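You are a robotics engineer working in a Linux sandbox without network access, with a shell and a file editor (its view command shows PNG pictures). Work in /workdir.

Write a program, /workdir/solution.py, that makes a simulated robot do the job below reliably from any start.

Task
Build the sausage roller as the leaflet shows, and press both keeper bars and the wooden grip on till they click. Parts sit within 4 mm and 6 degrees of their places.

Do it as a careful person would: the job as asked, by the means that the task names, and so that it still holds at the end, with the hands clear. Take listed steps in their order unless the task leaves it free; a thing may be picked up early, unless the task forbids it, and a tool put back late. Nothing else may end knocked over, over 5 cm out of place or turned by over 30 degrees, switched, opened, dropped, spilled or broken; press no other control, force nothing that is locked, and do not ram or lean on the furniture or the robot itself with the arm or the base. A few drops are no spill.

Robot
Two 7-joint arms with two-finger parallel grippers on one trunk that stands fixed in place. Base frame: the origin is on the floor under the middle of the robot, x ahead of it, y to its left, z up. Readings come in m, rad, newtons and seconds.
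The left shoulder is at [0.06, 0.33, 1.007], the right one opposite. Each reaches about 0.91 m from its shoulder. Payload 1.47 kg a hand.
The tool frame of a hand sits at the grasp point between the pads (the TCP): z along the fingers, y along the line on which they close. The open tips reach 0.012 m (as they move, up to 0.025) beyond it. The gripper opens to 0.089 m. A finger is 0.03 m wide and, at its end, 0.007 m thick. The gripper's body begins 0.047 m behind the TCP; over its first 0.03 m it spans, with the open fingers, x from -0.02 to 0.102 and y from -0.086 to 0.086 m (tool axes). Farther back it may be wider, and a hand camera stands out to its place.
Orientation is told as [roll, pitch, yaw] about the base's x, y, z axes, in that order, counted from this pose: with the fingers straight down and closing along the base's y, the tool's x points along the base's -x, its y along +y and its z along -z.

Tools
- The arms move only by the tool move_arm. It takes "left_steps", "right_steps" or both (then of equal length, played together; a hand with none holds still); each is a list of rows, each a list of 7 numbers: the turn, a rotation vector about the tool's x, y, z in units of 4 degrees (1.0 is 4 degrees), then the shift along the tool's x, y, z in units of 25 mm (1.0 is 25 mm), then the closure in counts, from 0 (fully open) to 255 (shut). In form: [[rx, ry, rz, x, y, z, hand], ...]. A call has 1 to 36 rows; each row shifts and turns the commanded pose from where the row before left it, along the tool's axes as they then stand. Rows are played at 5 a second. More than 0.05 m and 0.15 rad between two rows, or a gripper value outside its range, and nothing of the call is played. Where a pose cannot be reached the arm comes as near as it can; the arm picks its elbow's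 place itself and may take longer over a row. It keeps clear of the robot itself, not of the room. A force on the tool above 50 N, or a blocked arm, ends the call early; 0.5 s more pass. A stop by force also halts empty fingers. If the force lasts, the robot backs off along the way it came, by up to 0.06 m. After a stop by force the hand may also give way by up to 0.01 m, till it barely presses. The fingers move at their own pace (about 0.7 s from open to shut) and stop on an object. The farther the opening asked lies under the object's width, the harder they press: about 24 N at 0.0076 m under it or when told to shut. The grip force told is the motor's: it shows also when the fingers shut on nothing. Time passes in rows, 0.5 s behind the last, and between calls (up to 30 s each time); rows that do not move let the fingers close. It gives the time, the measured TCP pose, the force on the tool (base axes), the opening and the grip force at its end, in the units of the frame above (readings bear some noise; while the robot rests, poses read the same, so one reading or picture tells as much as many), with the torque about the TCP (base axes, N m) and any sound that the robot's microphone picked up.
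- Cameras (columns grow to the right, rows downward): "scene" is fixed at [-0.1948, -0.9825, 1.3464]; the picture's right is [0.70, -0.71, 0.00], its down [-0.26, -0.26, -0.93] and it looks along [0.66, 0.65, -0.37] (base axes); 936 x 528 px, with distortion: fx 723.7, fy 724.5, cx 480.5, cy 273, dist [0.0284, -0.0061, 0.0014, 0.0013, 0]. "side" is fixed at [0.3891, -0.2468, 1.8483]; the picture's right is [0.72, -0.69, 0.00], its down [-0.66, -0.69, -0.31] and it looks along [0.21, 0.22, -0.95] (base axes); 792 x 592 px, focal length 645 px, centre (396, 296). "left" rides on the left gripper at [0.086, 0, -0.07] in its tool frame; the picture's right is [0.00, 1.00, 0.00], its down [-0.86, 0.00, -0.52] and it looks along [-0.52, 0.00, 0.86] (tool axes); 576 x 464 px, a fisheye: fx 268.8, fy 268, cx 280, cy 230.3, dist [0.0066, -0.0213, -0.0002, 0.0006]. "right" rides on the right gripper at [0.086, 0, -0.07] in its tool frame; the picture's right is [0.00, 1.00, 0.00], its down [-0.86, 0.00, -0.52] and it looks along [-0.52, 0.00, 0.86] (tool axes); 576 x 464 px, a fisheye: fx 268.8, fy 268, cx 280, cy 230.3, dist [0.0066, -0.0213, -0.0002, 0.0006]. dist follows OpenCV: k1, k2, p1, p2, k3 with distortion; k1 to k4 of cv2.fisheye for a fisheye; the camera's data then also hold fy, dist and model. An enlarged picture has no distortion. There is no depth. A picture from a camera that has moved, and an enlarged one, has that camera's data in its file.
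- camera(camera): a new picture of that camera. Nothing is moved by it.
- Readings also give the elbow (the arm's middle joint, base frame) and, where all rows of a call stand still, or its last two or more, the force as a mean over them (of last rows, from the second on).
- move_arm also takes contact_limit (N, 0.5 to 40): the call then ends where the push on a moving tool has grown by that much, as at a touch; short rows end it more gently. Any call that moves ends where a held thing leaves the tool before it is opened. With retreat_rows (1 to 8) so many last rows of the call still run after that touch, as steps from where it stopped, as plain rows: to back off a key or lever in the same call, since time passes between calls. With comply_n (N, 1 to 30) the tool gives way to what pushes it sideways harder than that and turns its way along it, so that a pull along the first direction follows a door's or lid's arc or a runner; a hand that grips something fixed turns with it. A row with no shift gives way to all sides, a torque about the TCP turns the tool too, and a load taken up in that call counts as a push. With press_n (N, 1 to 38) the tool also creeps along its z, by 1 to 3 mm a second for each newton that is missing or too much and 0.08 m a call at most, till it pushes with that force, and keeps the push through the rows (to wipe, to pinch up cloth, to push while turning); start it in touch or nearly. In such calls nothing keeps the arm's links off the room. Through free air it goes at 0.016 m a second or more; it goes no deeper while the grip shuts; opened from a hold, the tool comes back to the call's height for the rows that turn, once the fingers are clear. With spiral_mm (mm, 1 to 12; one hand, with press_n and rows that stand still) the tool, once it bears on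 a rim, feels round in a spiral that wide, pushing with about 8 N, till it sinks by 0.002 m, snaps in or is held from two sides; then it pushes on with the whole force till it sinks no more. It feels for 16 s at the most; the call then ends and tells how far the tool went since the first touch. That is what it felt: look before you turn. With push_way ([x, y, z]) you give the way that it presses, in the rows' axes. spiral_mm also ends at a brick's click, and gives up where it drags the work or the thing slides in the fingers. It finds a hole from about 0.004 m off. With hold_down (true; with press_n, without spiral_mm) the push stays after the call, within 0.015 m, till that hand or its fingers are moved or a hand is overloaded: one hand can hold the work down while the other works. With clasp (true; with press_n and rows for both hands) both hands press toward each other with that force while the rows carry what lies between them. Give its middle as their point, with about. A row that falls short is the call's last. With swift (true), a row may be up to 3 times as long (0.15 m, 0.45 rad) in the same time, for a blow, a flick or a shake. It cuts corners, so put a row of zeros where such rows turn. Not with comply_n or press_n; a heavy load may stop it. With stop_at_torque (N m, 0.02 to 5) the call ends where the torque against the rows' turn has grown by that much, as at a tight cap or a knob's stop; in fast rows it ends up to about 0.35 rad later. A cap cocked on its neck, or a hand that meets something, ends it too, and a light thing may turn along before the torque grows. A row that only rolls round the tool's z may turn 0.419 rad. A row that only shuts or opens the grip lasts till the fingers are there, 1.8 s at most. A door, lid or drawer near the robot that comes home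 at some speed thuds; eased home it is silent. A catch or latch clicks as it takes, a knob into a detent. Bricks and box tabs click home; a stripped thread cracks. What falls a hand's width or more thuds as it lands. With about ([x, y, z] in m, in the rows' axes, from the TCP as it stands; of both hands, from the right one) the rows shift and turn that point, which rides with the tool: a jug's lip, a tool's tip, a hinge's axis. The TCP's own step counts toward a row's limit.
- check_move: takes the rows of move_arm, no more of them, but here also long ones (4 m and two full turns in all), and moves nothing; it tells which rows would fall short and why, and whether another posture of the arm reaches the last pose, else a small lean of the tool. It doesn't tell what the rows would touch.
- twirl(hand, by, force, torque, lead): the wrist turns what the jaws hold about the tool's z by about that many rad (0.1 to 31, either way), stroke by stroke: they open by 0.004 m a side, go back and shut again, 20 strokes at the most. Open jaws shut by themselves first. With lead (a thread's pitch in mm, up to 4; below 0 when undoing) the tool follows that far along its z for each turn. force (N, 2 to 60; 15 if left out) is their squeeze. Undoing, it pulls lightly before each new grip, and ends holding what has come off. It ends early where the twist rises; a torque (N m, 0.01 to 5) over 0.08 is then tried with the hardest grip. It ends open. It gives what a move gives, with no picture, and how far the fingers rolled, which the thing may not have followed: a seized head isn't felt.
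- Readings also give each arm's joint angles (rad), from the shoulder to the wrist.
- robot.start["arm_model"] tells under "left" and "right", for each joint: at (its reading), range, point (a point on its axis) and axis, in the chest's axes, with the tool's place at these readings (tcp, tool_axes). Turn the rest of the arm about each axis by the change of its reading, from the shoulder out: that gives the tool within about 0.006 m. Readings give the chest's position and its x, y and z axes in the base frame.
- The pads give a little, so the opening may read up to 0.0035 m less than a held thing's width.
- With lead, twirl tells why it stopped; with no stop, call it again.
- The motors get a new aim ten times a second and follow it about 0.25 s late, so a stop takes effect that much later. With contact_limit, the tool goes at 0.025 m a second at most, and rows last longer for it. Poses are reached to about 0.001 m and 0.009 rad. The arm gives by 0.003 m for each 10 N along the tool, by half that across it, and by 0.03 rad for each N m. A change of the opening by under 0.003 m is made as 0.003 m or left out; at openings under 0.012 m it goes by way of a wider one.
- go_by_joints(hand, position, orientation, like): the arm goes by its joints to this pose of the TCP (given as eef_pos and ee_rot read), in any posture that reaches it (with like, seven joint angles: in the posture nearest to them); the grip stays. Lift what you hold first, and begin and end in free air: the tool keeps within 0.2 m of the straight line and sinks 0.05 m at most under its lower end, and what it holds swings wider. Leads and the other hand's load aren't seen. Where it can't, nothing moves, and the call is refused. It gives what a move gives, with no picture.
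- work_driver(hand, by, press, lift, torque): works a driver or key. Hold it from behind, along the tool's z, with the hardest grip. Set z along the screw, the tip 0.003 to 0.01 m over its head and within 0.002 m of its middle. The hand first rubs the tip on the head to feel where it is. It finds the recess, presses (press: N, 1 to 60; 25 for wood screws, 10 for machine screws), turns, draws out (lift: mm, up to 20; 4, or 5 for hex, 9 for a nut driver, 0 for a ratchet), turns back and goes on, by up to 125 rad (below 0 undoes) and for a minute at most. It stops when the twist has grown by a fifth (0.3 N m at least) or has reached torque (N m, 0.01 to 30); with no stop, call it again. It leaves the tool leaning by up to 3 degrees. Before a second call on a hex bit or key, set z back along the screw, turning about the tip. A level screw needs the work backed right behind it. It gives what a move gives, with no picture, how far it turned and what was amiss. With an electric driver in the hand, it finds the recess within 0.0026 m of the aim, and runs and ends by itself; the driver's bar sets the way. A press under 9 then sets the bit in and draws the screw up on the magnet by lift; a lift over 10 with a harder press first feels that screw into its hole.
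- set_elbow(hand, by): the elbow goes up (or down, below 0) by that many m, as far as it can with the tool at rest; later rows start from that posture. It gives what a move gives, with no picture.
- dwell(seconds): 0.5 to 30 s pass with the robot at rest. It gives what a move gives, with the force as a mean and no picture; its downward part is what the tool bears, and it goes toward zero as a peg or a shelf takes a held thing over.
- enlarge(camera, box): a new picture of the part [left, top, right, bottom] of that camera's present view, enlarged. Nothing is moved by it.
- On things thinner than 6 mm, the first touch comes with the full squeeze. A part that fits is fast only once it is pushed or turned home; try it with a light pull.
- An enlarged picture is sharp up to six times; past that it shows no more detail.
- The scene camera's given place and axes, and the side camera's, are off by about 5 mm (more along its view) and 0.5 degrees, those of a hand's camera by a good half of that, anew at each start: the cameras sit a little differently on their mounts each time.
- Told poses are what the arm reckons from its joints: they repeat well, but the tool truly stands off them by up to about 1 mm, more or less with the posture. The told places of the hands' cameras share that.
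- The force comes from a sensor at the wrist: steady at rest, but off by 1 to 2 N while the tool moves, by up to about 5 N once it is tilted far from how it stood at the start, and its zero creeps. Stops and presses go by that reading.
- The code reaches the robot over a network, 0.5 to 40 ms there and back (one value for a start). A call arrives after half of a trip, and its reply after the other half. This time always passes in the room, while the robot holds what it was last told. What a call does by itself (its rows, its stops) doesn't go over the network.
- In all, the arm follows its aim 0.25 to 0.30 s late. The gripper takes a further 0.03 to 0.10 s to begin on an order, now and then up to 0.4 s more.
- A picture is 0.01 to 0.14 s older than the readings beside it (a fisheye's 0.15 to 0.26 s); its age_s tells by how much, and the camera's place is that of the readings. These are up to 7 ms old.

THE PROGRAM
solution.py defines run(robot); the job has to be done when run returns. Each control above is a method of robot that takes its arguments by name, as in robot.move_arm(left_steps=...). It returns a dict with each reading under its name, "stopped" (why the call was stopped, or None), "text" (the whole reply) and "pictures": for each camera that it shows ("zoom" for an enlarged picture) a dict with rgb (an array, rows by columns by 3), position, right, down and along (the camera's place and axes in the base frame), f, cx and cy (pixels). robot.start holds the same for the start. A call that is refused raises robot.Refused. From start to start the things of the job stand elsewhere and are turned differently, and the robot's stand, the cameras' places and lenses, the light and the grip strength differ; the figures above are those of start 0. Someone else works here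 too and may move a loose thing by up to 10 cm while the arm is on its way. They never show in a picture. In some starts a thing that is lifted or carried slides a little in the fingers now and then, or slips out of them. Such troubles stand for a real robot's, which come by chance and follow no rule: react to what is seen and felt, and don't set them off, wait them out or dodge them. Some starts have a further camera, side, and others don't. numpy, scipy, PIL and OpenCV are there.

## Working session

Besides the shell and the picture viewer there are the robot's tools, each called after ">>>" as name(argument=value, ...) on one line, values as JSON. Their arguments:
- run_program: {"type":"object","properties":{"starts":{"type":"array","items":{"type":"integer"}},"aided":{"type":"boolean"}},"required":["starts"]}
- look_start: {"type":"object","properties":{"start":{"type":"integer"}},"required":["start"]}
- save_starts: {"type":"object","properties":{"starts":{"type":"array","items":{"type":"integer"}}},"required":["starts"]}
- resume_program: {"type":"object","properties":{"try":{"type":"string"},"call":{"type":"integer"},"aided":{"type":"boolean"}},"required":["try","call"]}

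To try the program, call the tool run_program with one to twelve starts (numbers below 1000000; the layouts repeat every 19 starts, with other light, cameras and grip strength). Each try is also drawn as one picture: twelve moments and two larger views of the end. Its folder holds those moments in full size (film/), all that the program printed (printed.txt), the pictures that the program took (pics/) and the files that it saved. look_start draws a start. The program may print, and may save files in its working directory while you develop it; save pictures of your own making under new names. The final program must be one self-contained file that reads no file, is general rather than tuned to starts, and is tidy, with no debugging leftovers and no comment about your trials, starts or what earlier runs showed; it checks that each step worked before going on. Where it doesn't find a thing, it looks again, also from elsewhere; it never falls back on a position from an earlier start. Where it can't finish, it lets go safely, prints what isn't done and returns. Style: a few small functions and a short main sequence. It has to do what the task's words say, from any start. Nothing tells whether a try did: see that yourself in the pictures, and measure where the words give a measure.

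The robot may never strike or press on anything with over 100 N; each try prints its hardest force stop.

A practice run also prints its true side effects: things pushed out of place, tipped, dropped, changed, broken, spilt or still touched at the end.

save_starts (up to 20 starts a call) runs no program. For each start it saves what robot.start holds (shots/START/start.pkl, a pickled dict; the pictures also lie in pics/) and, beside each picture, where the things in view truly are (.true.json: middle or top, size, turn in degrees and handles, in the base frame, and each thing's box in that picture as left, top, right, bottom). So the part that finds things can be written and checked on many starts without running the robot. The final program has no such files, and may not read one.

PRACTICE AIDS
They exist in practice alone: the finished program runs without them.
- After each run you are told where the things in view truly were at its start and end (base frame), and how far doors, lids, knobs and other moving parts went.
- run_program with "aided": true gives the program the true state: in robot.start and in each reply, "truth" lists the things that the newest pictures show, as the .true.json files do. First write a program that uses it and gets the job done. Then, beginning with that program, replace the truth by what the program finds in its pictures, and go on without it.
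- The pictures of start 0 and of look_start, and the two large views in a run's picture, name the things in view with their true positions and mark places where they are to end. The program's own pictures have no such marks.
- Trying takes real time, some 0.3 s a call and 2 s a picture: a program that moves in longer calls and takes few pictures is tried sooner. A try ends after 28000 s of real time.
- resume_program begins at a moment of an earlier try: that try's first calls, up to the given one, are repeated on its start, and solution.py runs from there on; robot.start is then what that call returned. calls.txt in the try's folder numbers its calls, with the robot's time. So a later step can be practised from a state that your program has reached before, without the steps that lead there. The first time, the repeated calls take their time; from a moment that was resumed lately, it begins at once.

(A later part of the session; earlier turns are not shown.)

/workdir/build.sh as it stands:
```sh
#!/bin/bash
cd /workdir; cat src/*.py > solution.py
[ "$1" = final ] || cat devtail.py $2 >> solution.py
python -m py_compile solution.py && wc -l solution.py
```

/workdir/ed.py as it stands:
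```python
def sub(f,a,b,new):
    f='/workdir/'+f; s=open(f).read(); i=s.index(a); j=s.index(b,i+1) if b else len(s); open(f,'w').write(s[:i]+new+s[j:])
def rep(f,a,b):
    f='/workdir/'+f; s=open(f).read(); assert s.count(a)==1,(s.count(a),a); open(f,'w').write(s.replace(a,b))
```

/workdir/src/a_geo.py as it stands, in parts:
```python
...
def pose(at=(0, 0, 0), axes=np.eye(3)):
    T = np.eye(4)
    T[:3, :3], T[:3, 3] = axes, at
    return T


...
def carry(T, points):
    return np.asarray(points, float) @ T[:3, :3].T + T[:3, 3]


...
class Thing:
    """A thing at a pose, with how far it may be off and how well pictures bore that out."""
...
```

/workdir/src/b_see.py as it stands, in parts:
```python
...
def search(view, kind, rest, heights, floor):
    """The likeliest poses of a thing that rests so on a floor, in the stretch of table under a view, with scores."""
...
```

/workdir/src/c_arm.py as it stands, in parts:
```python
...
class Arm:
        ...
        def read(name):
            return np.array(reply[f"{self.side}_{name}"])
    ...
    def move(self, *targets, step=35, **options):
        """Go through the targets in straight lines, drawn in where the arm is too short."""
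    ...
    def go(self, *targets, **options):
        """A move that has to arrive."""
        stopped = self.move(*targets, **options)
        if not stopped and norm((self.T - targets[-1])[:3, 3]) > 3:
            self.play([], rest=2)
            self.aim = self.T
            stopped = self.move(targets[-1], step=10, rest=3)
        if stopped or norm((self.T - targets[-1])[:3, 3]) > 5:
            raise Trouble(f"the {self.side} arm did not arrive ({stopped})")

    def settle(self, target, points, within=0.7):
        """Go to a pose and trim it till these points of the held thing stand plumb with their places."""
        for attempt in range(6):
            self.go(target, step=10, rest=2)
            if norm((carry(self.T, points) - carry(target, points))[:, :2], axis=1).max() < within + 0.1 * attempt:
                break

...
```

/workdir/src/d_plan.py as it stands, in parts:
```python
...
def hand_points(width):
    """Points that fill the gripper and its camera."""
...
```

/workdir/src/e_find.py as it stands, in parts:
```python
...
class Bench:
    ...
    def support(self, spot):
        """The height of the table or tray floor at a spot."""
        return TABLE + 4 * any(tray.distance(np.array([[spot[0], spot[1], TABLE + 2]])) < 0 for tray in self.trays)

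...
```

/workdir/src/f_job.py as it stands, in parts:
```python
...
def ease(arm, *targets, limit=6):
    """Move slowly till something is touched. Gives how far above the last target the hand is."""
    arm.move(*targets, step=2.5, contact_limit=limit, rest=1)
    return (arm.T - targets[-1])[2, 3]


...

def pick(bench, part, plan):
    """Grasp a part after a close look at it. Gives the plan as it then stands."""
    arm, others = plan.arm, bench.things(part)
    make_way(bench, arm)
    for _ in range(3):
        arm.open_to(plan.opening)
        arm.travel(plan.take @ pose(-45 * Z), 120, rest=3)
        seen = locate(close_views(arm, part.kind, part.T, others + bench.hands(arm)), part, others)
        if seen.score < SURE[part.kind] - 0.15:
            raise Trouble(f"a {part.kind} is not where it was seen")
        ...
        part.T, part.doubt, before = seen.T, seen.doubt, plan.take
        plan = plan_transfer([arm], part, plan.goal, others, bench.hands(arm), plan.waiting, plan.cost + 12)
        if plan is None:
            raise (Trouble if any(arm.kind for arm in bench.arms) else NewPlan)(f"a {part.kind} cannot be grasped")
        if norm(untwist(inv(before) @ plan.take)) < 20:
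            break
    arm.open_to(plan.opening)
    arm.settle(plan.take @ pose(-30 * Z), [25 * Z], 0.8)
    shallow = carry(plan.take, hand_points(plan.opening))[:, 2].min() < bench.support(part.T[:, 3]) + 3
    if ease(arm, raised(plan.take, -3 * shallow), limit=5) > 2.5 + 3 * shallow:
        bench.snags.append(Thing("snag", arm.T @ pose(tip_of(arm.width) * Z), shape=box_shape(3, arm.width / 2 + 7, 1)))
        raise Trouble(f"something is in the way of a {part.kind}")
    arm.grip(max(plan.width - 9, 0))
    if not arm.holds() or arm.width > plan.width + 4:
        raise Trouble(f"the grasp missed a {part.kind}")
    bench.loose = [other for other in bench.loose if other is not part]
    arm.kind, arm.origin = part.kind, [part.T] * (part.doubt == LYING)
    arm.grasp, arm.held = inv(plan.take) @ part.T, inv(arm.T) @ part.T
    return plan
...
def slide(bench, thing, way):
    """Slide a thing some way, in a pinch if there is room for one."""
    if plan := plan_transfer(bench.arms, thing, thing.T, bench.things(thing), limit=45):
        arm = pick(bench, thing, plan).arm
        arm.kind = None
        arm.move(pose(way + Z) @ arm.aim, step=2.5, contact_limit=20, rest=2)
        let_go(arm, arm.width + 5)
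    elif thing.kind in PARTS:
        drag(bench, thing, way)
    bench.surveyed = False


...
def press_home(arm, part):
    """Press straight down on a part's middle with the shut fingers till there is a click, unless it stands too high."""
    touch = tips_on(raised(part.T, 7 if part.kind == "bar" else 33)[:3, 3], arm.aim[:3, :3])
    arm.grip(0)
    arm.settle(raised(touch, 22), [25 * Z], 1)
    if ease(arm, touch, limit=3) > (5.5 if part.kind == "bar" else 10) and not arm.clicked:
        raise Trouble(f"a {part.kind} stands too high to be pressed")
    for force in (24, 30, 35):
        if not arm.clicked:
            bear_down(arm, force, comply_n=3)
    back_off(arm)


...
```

```bash
cd /workdir && for s in 42 43 46; do grep -B5 'did not arrive (None)' runs/023_start$s/log.txt | grep -v -E '^    (fit|astray|locate)' | cut -c1-135; done
```

```text
  #349 t474 l n3 (677.5,-107.0,830.6|0.2,9.6,176.4) w14.0 F[ 0.   0.1 -0.5] q36,76,2,19,-7,75,34    
  #350 t475 l n2 (677.5,-107.0,830.6|0.2,9.6,176.4) w14.0 F[ 0.2  0.1 -0.6] q36,76,2,19,-7,75,34    
  #351 t476 l n4 (677.5,-107.0,830.6|0.2,9.6,176.4) w14.0 F[ 0.   0.1 -0.4] q36,76,2,19,-7,75,34    
TROUBLE the left arm did not arrive (None)
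--
  #510 t667 r n3 (683.3,-111.2,816.1|0.1,21.2,176.3) w14.0 F[1.5 0.2 8.2] q22,35,-2,99,-16,26,38    
  #511 t668 r n2 (683.2,-111.2,816.1|0.1,21.2,176.3) w14.0 F[1.7 0.8 8.2] q22,35,-2,99,-16,26,38    
  #512 t669 r n4 (679.4,-110.4,816.4|0.6,20.8,175.9) w14.0 F[ 0.  -0.2 -1.2] q23,35,-2,99,-16,27,39    
TROUBLE the right arm did not arrive (None)
  #1118 t1322 r n4 (733.8,-106.9,816.9|0.3,28.7,174.6) w13.9 F[-2.3 -0.1 11. ] q23,42,-4,91,-24,22,47   {'stops so far': 1} stops so fa
  #1119 t1323 r n2 (733.9,-106.9,816.9|0.3,28.7,174.6) w13.9 F[-2.2  0.  10.8] q23,42,-4,91,-24,22,47   {'stops so far': 1} stops so fa
  #1120 t1325 r n4 (733.8,-106.9,816.6|-0.1,29.5,174.2) w13.9 F[-4.2 -0.5 17.4] q24,42,-5,91,-25,21,48   {'stops so far': 1} stops so f
TROUBLE the right arm did not arrive (None)
  #505 t853 r n4 (645.4,-120.8,833.3|-0.5,14.7,178.6) w13.9 F[-3.9  0.3 10. ] q53,35,-37,103,26,35,6    
  #506 t854 r n2 (645.6,-120.8,833.4|-0.5,14.6,178.5) w13.9 F[-2.6  0.4  8.6] q53,35,-37,103,26,35,6    
  #507 t855 r n4 (646.0,-120.5,833.2|0.2,14.4,178.8) w13.9 F[-6.2  0.7 17.9] q54,36,-37,102,25,36,6    
TROUBLE the right arm did not arrive (None)
--
  #577 t995 l n4 (645.4,-121.6,833.0|0.3,16.2,178.8) w13.9 F[1.2 0.2 3.4] q44,54,-8,61,-4,51,41    
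  #578 t996 l n2 (645.5,-121.6,833.0|0.3,16.2,178.8) w13.9 F[-0.2  1.1  5.4] q44,54,-8,61,-4,51,41    
  #579 t997 l n4 (645.6,-121.7,832.9|0.3,16.3,178.8) w13.9 F[-3.6  1.6 11. ] q44,54,-8,61,-4,51,41    
TROUBLE the left arm did not arrive (None)
--
  #631 t1081 l n4 (645.8,-120.4,834.9|0.1,14.9,178.7) w13.9 F[-3.2  3.  10.6] q42,55,-5,59,-5,53,41    
  #632 t1082 l n2 (645.9,-120.4,834.9|0.1,14.9,178.7) w13.9 F[-2.9  2.8 10.5] q42,55,-5,59,-5,53,41    
  #633 t1083 l n4 (646.2,-120.7,834.6|0.2,14.7,178.6) w13.9 F[-4.7  5.2 18.9] q42,55,-5,58,-5,54,41    
TROUBLE the left arm did not arrive (None)
```

```bash
cd /workdir && grep -h -E 'press35.*stopped' runs/023_*/log.txt | sed -e 's/.*stopped in/stopped in/' | cut -c1-200 | head -3; cat > t49.py <<'EOF'
import glob,re,sys
R={}
for d in sorted(sum((glob.glob('runs/%s*'%a) for a in sys.argv[1:]),[])):
    L=open(d+'/log.txt').read().split('PRESS_HOME ')[1:]
    for b in L:
        k=b.split('(')[0]; m=re.search(r'short (\S+)',b); b=re.split(r'\n(?=[A-Z])',b)[0]
        z=re.findall(r',([\d.]+)\|[^)]*\) w[^\n]*press',b)
        R.setdefault((k,'snap' in b),[]).append(float(m[1]))
for k,v in R.items(): print(k,sorted(v))
EOF
python t49.py 019 020 021 023
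```

```text
stopped in row 8 (right hand): the arm was blocked; the commanded pose is now the measured one {'stops so far': 1} stops so far: 1
stopped in row 8 (left hand): the arm was blocked; the commanded pose is now the measured one {'stops so far': 1} stops so far: 1
stopped in row 8 (left hand): the arm was blocked; the commanded pose is now the measured one {'stops so far': 1} stops so far: 1Traceback (most recent call last):
  File "/workdir/t49.py", line 8, in <module>
    R.setdefault((k,'snap' in b),[]).append(float(m[1]))
                                                  ~^^^
TypeError: 'NoneType' object is not subscriptable
```

```bash
cd /workdir && sed -i 's/^        R.setdefault/        if m: R.setdefault/' t49.py && python t49.py 019 020 021 023
```

```text
('bar', True) [1.2, 1.4, 1.4, 1.5, 1.5, 1.6, 1.8, 1.8, 1.9, 2.0, 2.1, 2.1, 2.2, 2.2, 2.2, 2.3, 2.3, 2.3, 2.3, 2.4, 2.5, 2.5, 2.5, 2.6, 2.6, 2.8]
('grip', True) [0.6, 1.5, 1.6, 2.1, 2.2, 2.2, 2.3, 2.5, 2.5, 2.7, 2.7, 3.0]
('bar', False) [0.5, 0.6, 0.6, 0.7, 0.7, 0.8, 4.7, 4.8, 4.9, 4.9, 5.0, 5.0, 5.1, 5.1, 5.1, 5.1, 5.2, 5.2, 5.5, 5.7]
```

```bash
cd /workdir && cat > p.py <<'EOF'
from ed import *
rep('src/f_job.py','> (5.5 if part.kind == "bar" else 10)','> (4 if part.kind == "bar" else 10)')
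rep('src/f_job.py','for force in (24, 30, 35):','for force in (24, 32):')
rep('src/c_arm.py','''            self.go(target, step=10, rest=2)
''','''            self.go(target, step=10, rest=2, contact_limit=8)
''')
rep('src/c_arm.py','stopped = self.move(targets[-1], step=10, rest=3)','stopped = self.move(targets[-1], step=10, rest=3, contact_limit=8)')
rep('src/f_job.py','''def pick(bench, part, plan):
    """Grasp a part after a close look at it. Gives the plan as it then stands."""''','''def pick(bench, part, plan, deeper=0):
    """Grasp a part after a close look at it, up to so much deeper than planned. Gives the plan as it then stands."""''')
sub('src/f_job.py','    shallow = carry(plan.take','        bench.snags.append(Thing("snag"','''    if carry(plan.take, hand_points(plan.opening))[:, 2].min() < bench.support(part.T[:, 3]) + 3:
        deeper = max(deeper, 3)
    if ease(arm, plan.take @ pose(deeper * Z), limit=5) > 2.5 + deeper:
''')
rep('src/f_job.py','arm = pick(bench, thing, plan).arm','arm = pick(bench, thing, plan, deeper=6).arm')
EOF
python p.py; awk 'length>120{print FILENAME": "FNR}' src/*.py; export OMP_NUM_THREADS=1; python t31.py 0 1 2 3 > tmp/o1.txt & python t31.py 5 10 13 16 > tmp/o2.txt; wait; cat tmp/o1.txt tmp/o2.txt
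```

```text
0 seat7 direct False side left 7.7 taker 4.8 places 7 (1s) #0 at [ 680. -325.  751.] yaw 0 ztop 0.0 route 8.7 cpu 1 20
0 seat8 direct False side left 7.9 taker 4.7 places 7 (1s) #0 at [ 680. -325.  751.] yaw 0 ztop 0.0 route 8.7 cpu 1 22
1 seat7 direct False side left 8.1 taker 4.7 places 7 (1s) #0 at [ 720. -325.  747.] yaw 180 ztop 0.0 route 8.7 cpu 1 18
1 seat8 direct False side left 8.1 taker 4.7 places 7 (1s) #0 at [ 720. -325.  747.] yaw 180 ztop 0.0 route 8.7 cpu 1 20
2 seat7 direct False side left 7.7 taker 4.8 places 7 (1s) #0 at [ 720. -325.  747.] yaw 0 ztop 0.0 route 8.7 cpu 1 18
2 seat8 direct False side left 7.9 taker 4.7 places 7 (1s) #0 at [ 720. -325.  747.] yaw 0 ztop 0.0 route 8.7 cpu 1 18
3 seat7 direct False side left 8.0 taker 4.7 places 7 (1s) #0 at [ 720. -325.  747.] yaw 180 ztop 0.0 route 8.7 cpu 1 17
3 seat8 direct False side left 8.1 taker 4.7 places 7 (1s) #0 at [ 720. -325.  747.] yaw 180 ztop 0.0 route 10.7 cpu 1 20
5 seat7 direct False side left 7.9 taker 4.7 places 7 (1s) #0 at [ 720. -325.  747.] yaw 180 ztop 0.0 route 12.6 cpu 1 19
5 seat8 direct False side left 7.8 taker 4.8 places 7 (1s) #0 at [ 720. -325.  747.] yaw 180 ztop 0.0 route 8.7 cpu 1 19
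10 seat7 direct False side right 8.7 taker 4.8 places 7 (1s) #0 at [680. 425. 747.] yaw 180 ztop 0.0 route 15.7 cpu 0 9
10 seat8 direct False side left 8.2 taker 4.7 places 7 (1s) #0 at [ 720. -325.  747.] yaw 0 ztop 0.0 route 8.7 cpu 1 20
13 seat7 direct False side left 7.9 taker 4.6 places 7 (1s) #0 at [ 720. -325.  747.] yaw 180 ztop 0.0 route 12.1 cpu 1 19
13 seat8 direct False side left 7.8 taker 4.7 places 7 (1s) #0 at [ 720. -325.  747.] yaw 180 ztop 0.0 route 8.7 cpu 1 20
16 seat7 direct False side left 7.9 taker 4.7 places 7 (1s) #0 at [ 720. -275.  747.] yaw -0 ztop 0.0 route 8.7 cpu 1 23
16 seat8 direct False side left 8.1 taker 4.6 places 7 (1s) #0 at [ 720. -275.  747.] yaw -0 ztop 0.0 route 12.6 cpu 1 23
```

```bash
cd /workdir && ./build.sh dev
```

```text
1564 solution.py
```

>>> run_program(starts=[58,53,48,49], aided=true)

```text
start 58: the program ran to its end; ended at 1172 s after 725 calls; force stops 0; side effects: none; picture: runs/024_start58/film.png
truly, at the start (base frame, m): sausage roller frame middle [0.651, 0.014, 0.767], turned 3.0 degrees; notched side rail middle [0.677, 0.405, 0.764], turned 1.0 degrees; notched side rail middle [0.678, 0.36, 0.764], turned 1.0 degrees; steel roller middle [0.556, -0.29, 0.755], turned -94.0 degrees; steel roller middle [0.608, -0.285, 0.755], turned -94.0 degrees; steel roller middle [0.66, -0.288, 0.755], turned -94.0 degrees; steel roller middle [0.712, -0.292, 0.755], turned -94.0 degrees; steel roller middle [0.882, -0.391, 0.751], turned 78.0 degrees; black keeper bar middle [0.678, 0.315, 0.751], turned -89.0 degrees; black keeper bar middle [0.679, 0.27, 0.751], turned -89.0 degrees; wooden roller grip middle [0.642, 0.207, 0.758], turned -13.0 degrees; roller tray middle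 [0.66, -0.288, 0.747], turned -94.0 degrees
truly, at the end (base frame, m): sausage roller frame middle [0.651, 0.014, 0.767], turned 3.0 degrees; notched side rail middle [0.708, 0.017, 0.765], turned -87.0 degrees; notched side rail middle [0.544, 0.009, 0.765], turned -87.0 degrees; steel roller middle [0.621, 0.093, 0.776], turned -177.0 degrees; steel roller middle [0.624, 0.053, 0.776], turned -177.0 degrees; steel roller middle [0.626, 0.013, 0.776], turned -177.0 degrees; steel roller middle [0.628, -0.026, 0.776], turned -177.0 degrees; steel roller middle [0.63, -0.066, 0.776], turned 3.0 degrees; black keeper bar middle [0.544, 0.009, 0.792], turned 3.0 degrees; black keeper bar middle [0.707, 0.017, 0.792], turned -177.0 degrees; wooden roller grip middle [0.755, 0.02, 0.779], turned 64.0 degrees; roller tray middle [0.666, -0.289, 0.747], turned -94.0 degrees; roller rail tray middle [0.678, 0.311, 0.751], turned -89.0 degrees
Looking again: a bar does not go into its seat
The sausage roller is built.
calls 725 cpu 508

start 53: the program ran to its end; ended at 709 s after 398 calls; force stops 0; side effects: none; picture: runs/024_start53/film.png
truly, at the start (base frame, m): sausage roller frame middle [0.655, -0.025, 0.767], turned -89.0 degrees; notched side rail middle [0.645, 0.393, 0.764], turned 7.0 degrees; notched side rail middle [0.65, 0.348, 0.764], turned 7.0 degrees; steel roller middle [0.558, -0.349, 0.755], turned -84.0 degrees; steel roller middle [0.609, -0.343, 0.755], turned -84.0 degrees; steel roller middle [0.661, -0.337, 0.755], turned -84.0 degrees; steel roller middle [0.713, -0.331, 0.755], turned -84.0 degrees; steel roller middle [0.904, -0.36, 0.751], turned -90.0 degrees; black keeper bar middle [0.656, 0.303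, 0.751], turned -83.0 degrees; black keeper bar middle [0.661, 0.259, 0.751], turned -83.0 degrees; wooden roller grip middle [0.592, 0.212, 0.757], turned 122.0 degrees; roller rail tray middle [0.656, 0.3, 0.751], turned -83.0 degrees; roller tray middle [0.661, -0.337, 0.747], turned -84.0 degrees
truly, at the end (base frame, m): sausage roller frame middle [0.655, -0.025, 0.767], turned -89.0 degrees; notched side rail middle [0.656, -0.081, 0.765], turned 1.0 degrees; notched side rail middle [0.654, 0.083, 0.765], turned 1.0 degrees; steel roller middle [0.735, 0.001, 0.776], turned 91.0 degrees; steel roller middle [0.695, 0.002, 0.776], turned 91.0 degrees; steel roller middle [0.654, 0.001, 0.776], turned 91.0 degrees; steel roller middle [0.615, 0.001, 0.776], turned 91.0 degrees; steel roller middle [0.574, 0.0, 0.776], turned 91.0 degrees; black keeper bar middle [0.656, -0.081, 0.792], turned -89.0 degrees; black keeper bar middle [0.654, 0.083, 0.792], turned -89.0 degrees; wooden roller grip middle [0.657, -0.129, 0.779], turned -109.0 degrees; roller tray middle [0.657, -0.337, 0.747], turned -84.0 degrees; roller rail tray middle [0.656, 0.3, 0.751], turned -83.0 degrees
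The sausage roller is built.
calls 398 cpu 442

start 48: the program ran to its end; ended at 1508 s after 1015 calls; force stops 0; side effects: none; picture: runs/024_start48/film.png
truly, at the start (base frame, m): sausage roller frame middle [0.685, -0.057, 0.767], turned 172.0 degrees; notched side rail middle [0.688, 0.367, 0.764], turned 3.0 degrees; notched side rail middle [0.69, 0.322, 0.764], turned 3.0 degrees; steel roller middle [0.621, -0.357, 0.755], turned -88.0 degrees; steel roller middle [0.673, -0.355, 0.755], turned -88.0 degrees; steel roller middle [0.725, -0.354, 0.755], turned -88.0 degrees; steel roller middle [0.777, -0.352, 0.755], turned -88.0 degrees; steel roller middle [0.829, -0.35, 0.755], turned -88.0 degrees; black keeper bar middle [0.692, 0.277, 0.751], turned -87.0 degrees; black keeper bar middle [0.694, 0.232, 0.751], turned -87.0 degrees; wooden roller grip middle [0.696, 0.184, 0.777], turned -87.0 degrees
truly, at the end (base frame, m): sausage roller frame middle [0.656, -0.055, 0.767], turned 173.0 degrees; notched side rail middle [0.763, -0.068, 0.765], turned -97.0 degrees; notched side rail middle [0.6, -0.049, 0.765], turned -97.0 degrees; steel roller middle [0.691, 0.02, 0.776], turned -7.0 degrees; steel roller middle [0.687, -0.019, 0.776], turned -7.0 degrees; steel roller middle [0.682, -0.058, 0.776], turned -7.0 degrees; steel roller middle [0.678, -0.098, 0.776], turned -6.0 degrees; steel roller middle [0.673, -0.138, 0.776], turned -7.0 degrees; black keeper bar middle [0.763, -0.068, 0.792], turned 173.0 degrees; black keeper bar middle [0.6, -0.049, 0.792], turned -7.0 degrees; wooden roller grip middle [0.552, -0.043, 0.779], turned -109.0 degrees; roller rail tray middle [0.692, 0.273, 0.751],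 turned -87.0 degrees; roller tray middle [0.714, -0.356, 0.747], turned -87.0 degrees; camp grill knob middle [0.72, 0.375, 0.603], turned -90.0 degrees; camp grill knob middle [0.72, 0.311, 0.603], turned -90.0 degrees; burner tube middle [0.723, -0.37, 0.597], turned -90.0 degrees
Looking again: a bar does not go into its seat
Looking again: a bar does not go into its seat
Looking again: a bar does not go into its seat
Looking again: a bar is not where it was seen
Looking again: a bar does not go into its seat
The sausage roller is built.
calls 1015 cpu 795

start 49: the program ran to its end; ended at 637 s after 404 calls; force stops 0; side effects: none; picture: runs/024_start49/film.png
truly, at the start (base frame, m): sausage roller frame middle [0.64, 0.033, 0.767], turned -93.0 degrees; notched side rail middle [0.671, 0.478, 0.764], turned -2.0 degrees; notched side rail middle [0.67, 0.433, 0.764], turned -2.0 degrees; steel roller middle [0.566, -0.238, 0.755], turned -94.0 degrees; steel roller middle [0.618, -0.242, 0.755], turned -94.0 degrees; steel roller middle [0.67, -0.246, 0.755], turned -94.0 degrees; steel roller middle [0.721, -0.25, 0.755], turned -94.0 degrees; steel roller middle [0.773, -0.254, 0.755], turned -94.0 degrees; black keeper bar middle [0.668, 0.388, 0.751], turned -92.0 degrees; black keeper bar middle [0.667, 0.343, 0.751], turned -92.0 degrees; wooden roller grip middle [0.581, 0.296, 0.758], turned 130.0 degrees; roller rail tray middle [0.668, 0.385, 0.751], turned -92.0 degrees
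truly, at the end (base frame, m): sausage roller frame middle [0.64, 0.033, 0.767], turned -93.0 degrees; notched side rail middle [0.644, 0.14, 0.765], turned -2.0 degrees; notched side rail middle [0.637, -0.024, 0.765], turned -3.0 degrees; steel roller middle [0.561, 0.062, 0.776], turned -92.0 degrees; steel roller middle [0.721, 0.056, 0.776], turned -92.0 degrees; steel roller middle [0.681, 0.057, 0.776], turned -93.0 degrees; steel roller middle [0.64, 0.059, 0.776], turned -93.0 degrees; steel roller middle [0.6, 0.061, 0.776], turned -93.0 degrees; black keeper bar middle [0.644, 0.14, 0.792], turned -92.0 degrees; black keeper bar middle [0.637, -0.024, 0.792], turned -92.0 degrees; wooden roller grip middle [0.635, -0.072, 0.779], turned 19.0 degrees; roller rail tray middle [0.668, 0.383, 0.751], turned -92.0 degrees; roller tray middle [0.67, -0.246, 0.747], turned -94.0 degrees
Looking again: a roller is not where it was seen
The sausage roller is built.
calls 404 cpu 192
```

```bash
cd /workdir && wc -l src/*.py && cat build.sh && ls runs | tail -20
```

```text
  326 src/a_geo.py
  259 src/b_see.py
  168 src/c_arm.py
  137 src/d_plan.py
  191 src/e_find.py
  389 src/f_job.py
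 1470 total
#!/bin/bash
cd /workdir; cat src/*.py > solution.py
[ "$1" = final ] || cat devtail.py $2 >> solution.py
python -m py_compile solution.py && wc -l solution.py
020_start32
021_start10
021_start16
021_start2
021_start25
021_start31
021_start32
022_start2
023_start38
023_start39
023_start41
023_start42
023_start43
023_start45
023_start46
023_start47
024_start48
024_start49
024_start53
024_start58
```

```bash
cd /workdir && cat src/f_job.py
```

```text
# Handling

ENTRY = {"rail": 40, "roller": 12, "bar": 10, "grip": 24}
HELD = (3, 0.5, 3, 0.4, 3, 1)
SEEN_AGAIN = (3, 3, 0.5, 0.1, 0.1, 1)
LAID = {"rail": [pose(20 * Z), pose(2 * Z, turn(90 * X))], "bar": [pose(7 * Z, turn(k * X)) for k in (0, 90, 180)],
        "roller": [pose(11 * Z)], "grip": [pose(13.3 * Z), pose(33 * Z, UPRIGHT)]}
ON_ITS_SIDE = pose([600, 0, TABLE + 110], turn(90 * Z) @ turn(90 * X))


def close_views(arm, kind, T, screens):
    """Pictures of a part at the hand: a whole one, and enlarged ones of its ends."""
    spots, size = ([T[:3, 3]], 100) if kind == "grip" else (carry(T, 0.88 * ends(kind)), 80)
    return [arm.look(screens), *(arm.look(screens, spot, size) for spot in spots)]


def ease(arm, *targets, limit=6):
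    """Move slowly till something is touched. Gives how far above the last target the hand is."""
    arm.move(*targets, step=2.5, contact_limit=limit, rest=1)
    return (arm.T - targets[-1])[2, 3]


def make_way(bench, arm):
    """Send the other hand home unless it holds something, and this one too if its joints are wound up."""
    for other in bench.arms:
        if not other.kind and (other is not arm or abs(arm.joints[0]) > 100 or abs(arm.joints[2]) > 75):
            other.park()


def pick(bench, part, plan, deeper=0):
    """Grasp a part after a close look at it, up to so much deeper than planned. Gives the plan as it then stands."""
    arm, others = plan.arm, bench.things(part)
    make_way(bench, arm)
    for _ in range(3):
        arm.open_to(plan.opening)
        arm.travel(plan.take @ pose(-45 * Z), 120, rest=3)
        seen = locate(close_views(arm, part.kind, part.T, others + bench.hands(arm)), part, others)
        if seen.score < SURE[part.kind] - 0.15:
            raise Trouble(f"a {part.kind} is not where it was seen")
        if seen.score > SURE[part.kind]:
            bench.doubted = [other for other in bench.doubted if other is not part]
        part.T, part.doubt, before = seen.T, seen.doubt, plan.take
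        plan = plan_transfer([arm], part, plan.goal, others, bench.hands(arm), plan.waiting, plan.cost + 12)
        if plan is None:
            raise (Trouble if any(arm.kind for arm in bench.arms) else NewPlan)(f"a {part.kind} cannot be grasped")
        if norm(untwist(inv(before) @ plan.take)) < 20:
            break
    arm.open_to(plan.opening)
    arm.settle(plan.take @ pose(-30 * Z), [25 * Z], 0.8)
    if carry(plan.take, hand_points(plan.opening))[:, 2].min() < bench.support(part.T[:, 3]) + 3:
        deeper = max(deeper, 3)
    if ease(arm, plan.take @ pose(deeper * Z), limit=5) > 2.5 + deeper:
        bench.snags.append(Thing("snag", arm.T @ pose(tip_of(arm.width) * Z), shape=box_shape(3, arm.width / 2 + 7, 1)))
        raise Trouble(f"something is in the way of a {part.kind}")
    arm.grip(max(plan.width - 9, 0))
    if not arm.holds() or arm.width > plan.width + 4:
        raise Trouble(f"the grasp missed a {part.kind}")
    bench.loose = [other for other in bench.loose if other is not part]
    arm.kind, arm.origin = part.kind, [part.T] * (part.doubt == LYING)
    arm.grasp, arm.held = inv(plan.take) @ part.T, inv(arm.T) @ part.T
    return plan


def carry_to(bench, arm, target):
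    """Lift the held part, and carry it so high that it clears everything even if it tips a little."""
    tips = carry(arm.held, ends(arm.kind))
    hang = max((tips @ -T[2, :3]).max() for T in (arm.aim, target)) + 0.15 * norm(tips, axis=1).max()
    top = max([TABLE + 54, *(part.ends()[:, 2].max() for part in bench.loose)]) + 10 + hang + BODY[arm.kind][2]
    if stopped := arm.move(raised(arm.aim, 25), step=8, contact_limit=8):
        let_go(arm, arm.width + 8)
        raise Trouble(f"a part did not come up ({stopped})")
    arm.travel(arm.drawn_in(raised(target, max(top - target[2, 3], 0))), top - TABLE, rest=1)
    arm.go(target, step=10, contact_limit=8, rest=3)


def let_go(arm, opening):
    arm.grip(opening)
    arm.kind = None
    arm.move(arm.aim @ pose(-45 * Z), step=10, rest=3)


def hand_over(bench, first, goal):
    """Bring the held part to the meeting place, where the other hand takes it. Gives that hand's plan."""
    giver = first.arm
    taker = bench.arms[giver is bench.arms[0]]
    carry_to(bench, giver, first.give)
    part = Thing(giver.kind, giver.T @ giver.held, FREE)
    with suppress(Trouble):
        part.T = find_held(giver, close_views(giver, part.kind, part.T, [])).T
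    plan = plan_transfer([taker], part, goal, bench.things(), bench.hands(taker), limit=30)
    if plan is None:
        raise Trouble(f"a {part.kind} cannot be handed over")
    plan = pick(bench, part, plan)
    let_go(giver, giver.width + 12)
    giver.park()
    return plan


def fetch(bench, part, plan, goal):
    """Take a part, by way of the other hand if the plan says so. Gives the plan of the hand that then has it."""
    plan = pick(bench, part, plan)
    return plan if plan.goal is goal else hand_over(bench, plan, goal)


def best_place(bench, arm, places, lift, avoided):
    """Of these places for the held part the best that has room: its cost, the tool's pose and the opening."""
    kind, best = arm.kind, (40, None, None)
    for place in places:
        tools = raised(place, lift) @ likenesses(kind) @ inv(arm.held)
        efforts = arm.effort(tools)
        if efforts.min() < best[0] and not overlaps(Thing(kind, place), avoided, BODY[kind][2] - BODY[kind][1] + 8):
            efforts += 6 * overlaps(Thing(kind, raised(place, 4)), bench.trays, 3)
            cost, T, opening = stance(tools, efforts, arm.width, bench.things(), (8, 4, 2.5), best[0])
            best = best if T is None else (cost, raised(T, -lift), opening)
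    return best


def places_for(bench, arm):
    """Where the held part may be laid, the best first: back where it lay, or on a free spot, turned any way."""
    taken = bench.built() + bench.loose + bench.snags
    grid = spots((640, 600, 680, 720), np.arange(150, 500, 25) * arm.outward)
    floors = [*(pose([*spot, bench.support(spot)]) for spot in grid),
              *(tray.T @ pose([0, y, 4]) for tray in bench.trays for y in range(-100, 101, 25))]
    for lift in (5, 15, 50):
        options = [best_place(bench, arm, [floor @ spun(yaw * Z) @ rest for floor in floors], lift, taken)
                   for yaw, rest in product(range(0, 360, 45), LAID[arm.kind])]
        options = [best_place(bench, arm, arm.origin, lift, []), *sorted(options, key=lambda option: option[0])]
        if options := [(T, opening) for _, T, opening in options if T is not None]:
            return options
    raise Trouble(f"there is no place for a {arm.kind}")


def set_down(bench, arm, goal=None):
    """Lay the held part down, if possible so that it can go from there to its goal."""
    kind, options = arm.kind, places_for(bench, arm)
    T, opening = next((option for option in options[:8] if goal is None
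                       or plan_route(bench.arms, Thing(kind, option[0] @ arm.held), goal, bench.things())), options[0])
    carry_to(bench, arm, raised(T, 30))
    ease(arm, raised(T, -3), limit=4)
    let_go(arm, opening)
    bench.loose.append(Thing(kind, T @ arm.held, LYING))


def tips_on(spot, axes):
    """The tool pose that sets the lowest corner of the shut fingers on a spot."""
    return pose(spot, axes) @ pose([14 * np.sign(axes[2, 0].round(2)), 0, -tip_of(0)])


def bear_down(arm, force, way=0 * X, **options):
    """Press straight down with this force, at a standstill or while going some way."""
    arm.move(pose(way) @ arm.aim, step=2.5, rest=7, press_n=force, push_way=(-Z @ arm.T[:3, :3]).tolist(), **options)


def back_off(arm):
    arm.move(raised(arm.aim, 45), step=6, rest=3)
    arm.aim = arm.T


def drag(bench, part, way):
    """Draw a part along under the tips of the shut fingers."""
    top = raised(part.T, BODY[part.kind][1] + 3)[:3, 3]
    poses = np.array([tips_on(top, pointing(0, lean, yaw)) for lean, yaw in product((0, 20, 40), range(0, 360, 20))])
    (_, T, _), arm = min(((stance(poses, arm.effort(poses), 0, bench.things(part), (2.5,), 40), arm)
                          for arm in bench.arms), key=lambda option: option[0][0])
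    if T is None:
        raise Trouble(f"a {part.kind} is out of reach")
    make_way(bench, arm)
    arm.open_to(0)
    arm.travel(raised(T, 30), 120, rest=3)
    ease(arm, raised(T, -7), limit=3)
    bear_down(arm, 5, way)
    back_off(arm)


def slide(bench, thing, way):
    """Slide a thing some way, in a pinch if there is room for one."""
    if plan := plan_transfer(bench.arms, thing, thing.T, bench.things(thing), limit=45):
        arm = pick(bench, thing, plan, deeper=6).arm
        arm.kind = None
        arm.move(pose(way + Z) @ arm.aim, step=2.5, contact_limit=20, rest=2)
        let_go(arm, arm.width + 5)
    elif thing.kind in PARTS:
        drag(bench, thing, way)
    bench.surveyed = False


def way_out(bench, part):
    """The way to slide a part so that it can be grasped; if none shows, a long one toward the middle of the reach."""
    kind, others, best = part.kind, bench.things(part), (99, -20 * X)
    fixed = [thing for thing in others if thing not in bench.loose]
    for yaw in range(0, 360, 45):
        way, toll = heading(part.T) @ turn(yaw * Z) @ X, 0
        for front in range(3, 111, 3):
            distance = front - BODY[kind][2] + BODY[kind][1]
            ahead, moved = (Thing(kind, pose(d * way) @ part.T) for d in (front, distance))
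            if overlaps(ahead, fixed, -1.5) or way[0] < 0 and moved.T[0, 3] < bench.frame.T[0, 3] - 90:
                break
            toll = max(toll, 6 * overlaps(ahead, others, -1.5))
            if distance >= 9 and (distance < 21 or front % 9 == 0):
                plan = plan_transfer(bench.arms, moved, moved.T, others, limit=min(best[0] - toll - distance / 20, 20))
                cost = plan.cost + distance / 20 if plan else 40 + (abs(moved.T[0, 3] - 640) - min(distance, 50)) / 20
                best = min(best, (cost + toll, distance * way), key=lambda option: option[0])
    return best[1]


def shift(bench, part, goal):
    """Move a part that cannot go to its goal from where it lies: turn it on its side, lay it elsewhere or slide it."""
    others, upside_down = bench.things(part), part.kind == "bar" and part.T[2, 2] < -0.7
    if upside_down and (plan := plan_route(bench.arms, part, ON_ITS_SIDE, others)):
        arm = fetch(bench, part, plan, ON_ITS_SIDE).arm
    elif plan := plan_transfer(bench.arms, part, part.T, others):
        arm = pick(bench, part, plan).arm
    else:
        return slide(bench, part, way_out(bench, part))
    arm.origin = []
    set_down(bench, arm, goal)


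# Assembling

def find_held(arm, views):
    """Where the held part is; it may have slid or turned in the fingers, but only along their pads."""
    held = twist(untwist(arm.held @ inv(arm.grasp)) * [1, 0, 1, 0, 1, 0]) @ arm.grasp
    kind, best = arm.kind, Thing(arm.kind, arm.T @ held, score=0)
    for sink, tilt, slid in product((0, 8), (0, *both(8, 16)), (0, *both(5, 10))):
        start = arm.T @ pose((sink + 15) * Z, turn(tilt * Y)) @ pose(-15 * Z) @ held @ pose(slid * X)
        part = fit(views, kind, fit(views, kind, start, HELD, arm.T[:3, :3]).T, HELD, arm.T[:3, :3])
        part.score = evidence(views, part)
        best = part if part.score > best.score + 0.02 else best
        if best.score > (0.75 if kind == "bar" else 0.68):
            break
    if best.score < 0.5:
        raise Trouble(f"the held {kind} is not seen")
    arm.held = inv(arm.T) @ best.T
    return best


def astray(bench, views, part, place):
    """How far the part's ends are off a place in the frame's axes, with the frame seen anew: across, and up."""
    for view in views:
        view.screens += [(thing.shape, thing.T) for thing in [part, *bench.built()[1:]]]
    frame = fit(views, "frame", level(bench.frame.T), SEEN_AGAIN)
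    if frame.score < 0.55:
        raise Trouble("the frame is not where it was seen")
    bench.frame.T = frame.T
    off = part.ends() - carry(frame.T @ place, ends(part.kind))
    return norm(off[:, :2], axis=1).max(), off[:, 2].max()


def align(bench, arm, kind, place):
    """Bring the held part to a place in the frame's axes, by sight."""
    for attempt in range(4):
        views = close_views(arm, kind, arm.T @ arm.held, [])
        miss, _ = astray(bench, views, find_held(arm, views), place)
        if miss > 0.6 or not attempt:
            arm.settle(bench.frame.T @ place @ inv(arm.held), carry(arm.held, ends(kind)))
        if attempt and miss < 1.5:
            break


def is_seated(bench, arm, kind, seat):
    """Whether the hand's camera shows a part in the seat."""
    views = close_views(arm, kind, bench.frame.T @ seat, [])
    part = fit(views, kind, bench.frame.T @ seat, (2, 2, 2, 1, 1, 1))
    across, up = astray(bench, views, part, seat)
    return part.score > 0.5 and across < 3.5 and up < 7


def slanted(end, back, height, angle):
    """A rail's pose against its seat, with the foot of one end drawn back and raised, and the other end higher."""
    foot = np.array([109.5 * end, 0, -20])
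    return pose(foot + [-back * end, 0, height], turn(angle * end * Y)) @ pose(-foot)


def enter_rail(bench, arm, seat, overshoot):
    """One end goes into its slot first and up against the post; then the other end has room."""
    end = np.sign(arm.held[0, 0])
    align(bench, arm, "rail", seat @ slanted(end, 3, 46, 3))
    start = arm.aim @ arm.held @ inv(slanted(end, 3, 46, 3))
    stages = [(3, 35, 3), (-overshoot, 35, 3), (-overshoot, 35, 1.5), (-overshoot, 35, 0), (0.4, 30, 0), (0.4, 1, 0)]
    return ease(arm, *(start @ slanted(end, *stage) @ inv(arm.held) for stage in stages))


def insert(bench, arm, kind, seat):
    """Lower the held part into its seat; where it catches, lift it and try a little to one side."""
    sideways = heading(arm.aim)[:, int(kind == "rail")] @ bench.frame.T[:3, :3]
    for attempt, offset in enumerate((0, 0, -1.2, 1.2, -2, 2) if kind == "rail" else (0, -1.3, 1.3, 0, -2.6, 2.6)):
        place = pose(offset * sideways) @ seat
        if kind == "rail":
            short = enter_rail(bench, arm, place, 0.7 if attempt else 0.2)
        else:
            align(bench, arm, kind, raised(place, ENTRY[kind] + 5))
            short = ease(arm, raised(arm.aim, -ENTRY[kind] - 4.5))
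        if short < (8 if kind == "grip" else 4) and is_seated(bench, arm, kind, seat):
            return
        arm.go(raised(arm.aim, ENTRY[kind] + 10 - short), step=5, rest=3)
    raise Trouble(f"a {kind} does not go into its seat")


def press_home(arm, part):
    """Press straight down on a part's middle with the shut fingers till there is a click, unless it stands too high."""
    touch = tips_on(raised(part.T, 7 if part.kind == "bar" else 33)[:3, 3], arm.aim[:3, :3])
    arm.grip(0)
    arm.settle(raised(touch, 22), [25 * Z], 1)
    if ease(arm, touch, limit=3) > (4 if part.kind == "bar" else 10) and not arm.clicked:
        raise Trouble(f"a {part.kind} stands too high to be pressed")
    for force in (24, 32):
        if not arm.clicked:
            bear_down(arm, force, comply_n=3)
    back_off(arm)


def in_frame(bench, part):
    return (abs(carry(inv(bench.frame.T), part.core())[:, :2]) < [100, 130]).all(1).any()


def choose(bench, kind, goal):
    """A loose part for a goal and its first transfer. Gives None where something had to be moved first."""
    parts = sorted((part for part in bench.loose if part.kind == kind or in_frame(bench, part)),
                   key=lambda part: (part.score < SURE[part.kind], not in_frame(bench, part),
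                                     -round(part.T[2, 3] / 15), part.T[0, 3]))
    if not parts:
        raise Trouble(f"no {kind} was found")
    awkward = 2.5 if kind in ("rail", "bar") and not bench.drawn_near else 30
    if not plan_transfer(bench.arms, Thing(kind, goal), goal, bench.built(), limit=awkward):
        bench.drawn_near = True
        return slide(bench, bench.frame, -30 * X)
    for part in parts[:1] if in_frame(bench, parts[0]) else parts:
        if plan := part.kind == kind and plan_route(bench.arms, part, goal, bench.things(part)):
            bench.doubted.append(part)
            return part, plan
    bench.doubted.append(parts[0])
    return shift(bench, parts[0], goal if parts[0].kind == kind else None)


def install(bench, kind):
    """Put a part of this kind into the farthest seat that lacks one, or take a step toward that."""
    shoulder = bench.arms[kind == "roller"].shoulder
    index = max(bench.missing(kind), key=lambda seat: norm(bench.seated(seat).T[:3, 3] - shoulder))
    goal = bench.seated(index).T
    if not (choice := choose(bench, kind, goal)):
        return
    plan = fetch(bench, *choice, goal)
    arm, options = plan.arm, goal @ likenesses(kind)
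    seat = inv(bench.frame.T) @ options[np.argmin(norm((options - plan.give @ arm.held)[:, :3, :3], axis=(1, 2)))]
    carry_to(bench, arm, raised(plan.give, ENTRY[kind] + 14))
    arm.clicked = False
    insert(bench, arm, kind, seat)
    let_go(arm, plan.release)
    if not is_seated(bench, arm, kind, seat):
        raise Trouble(f"a {kind} did not stay in its seat")
    if kind in ("bar", "grip"):
        press_home(arm, bench.seated(index))
        if not arm.clicked:  # A bar looks the same upside down, but clicks only one way up.
            return bench.loose.append(Thing(kind, bench.seated(index).T @ spun(180 * X * (kind == "bar")), LYING))
    bench.filled.append(index)


def withdraw(bench):
    """Set down whatever is held, and bring both hands home."""
    for arm in sorted(bench.arms, key=lambda arm: bool(arm.kind)):
        arm.play([], rest=1)
        if arm.kind and arm.holds():
            set_down(bench, arm)
        elif arm.T[2, 3] < TABLE + 150:
            let_go(arm, arm.width + 8)
        arm.kind = None
        arm.park()


def run(robot):
    bench, stages = Bench(robot), []
    while bench.missing(*PARTS) and stages.count(len(bench.filled)) < 14:
        stages.append(len(bench.filled))
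        try:
            if not bench.surveyed:
                withdraw(bench)
                survey(bench)
            with suppress(NewPlan):
                install(bench, bench.due())
        except (Trouble, robot.Refused) as trouble:
            print(f"Looking again: {trouble}")
            bench.surveyed = False
    for _ in range(3):
        with suppress(Trouble, robot.Refused):
            withdraw(bench)
            break
    todo = ", ".join(SEATS[seat][0] for seat in bench.missing(*PARTS))
    print(f"Not fitted: {todo}." if todo else "The sausage roller is built.")
```

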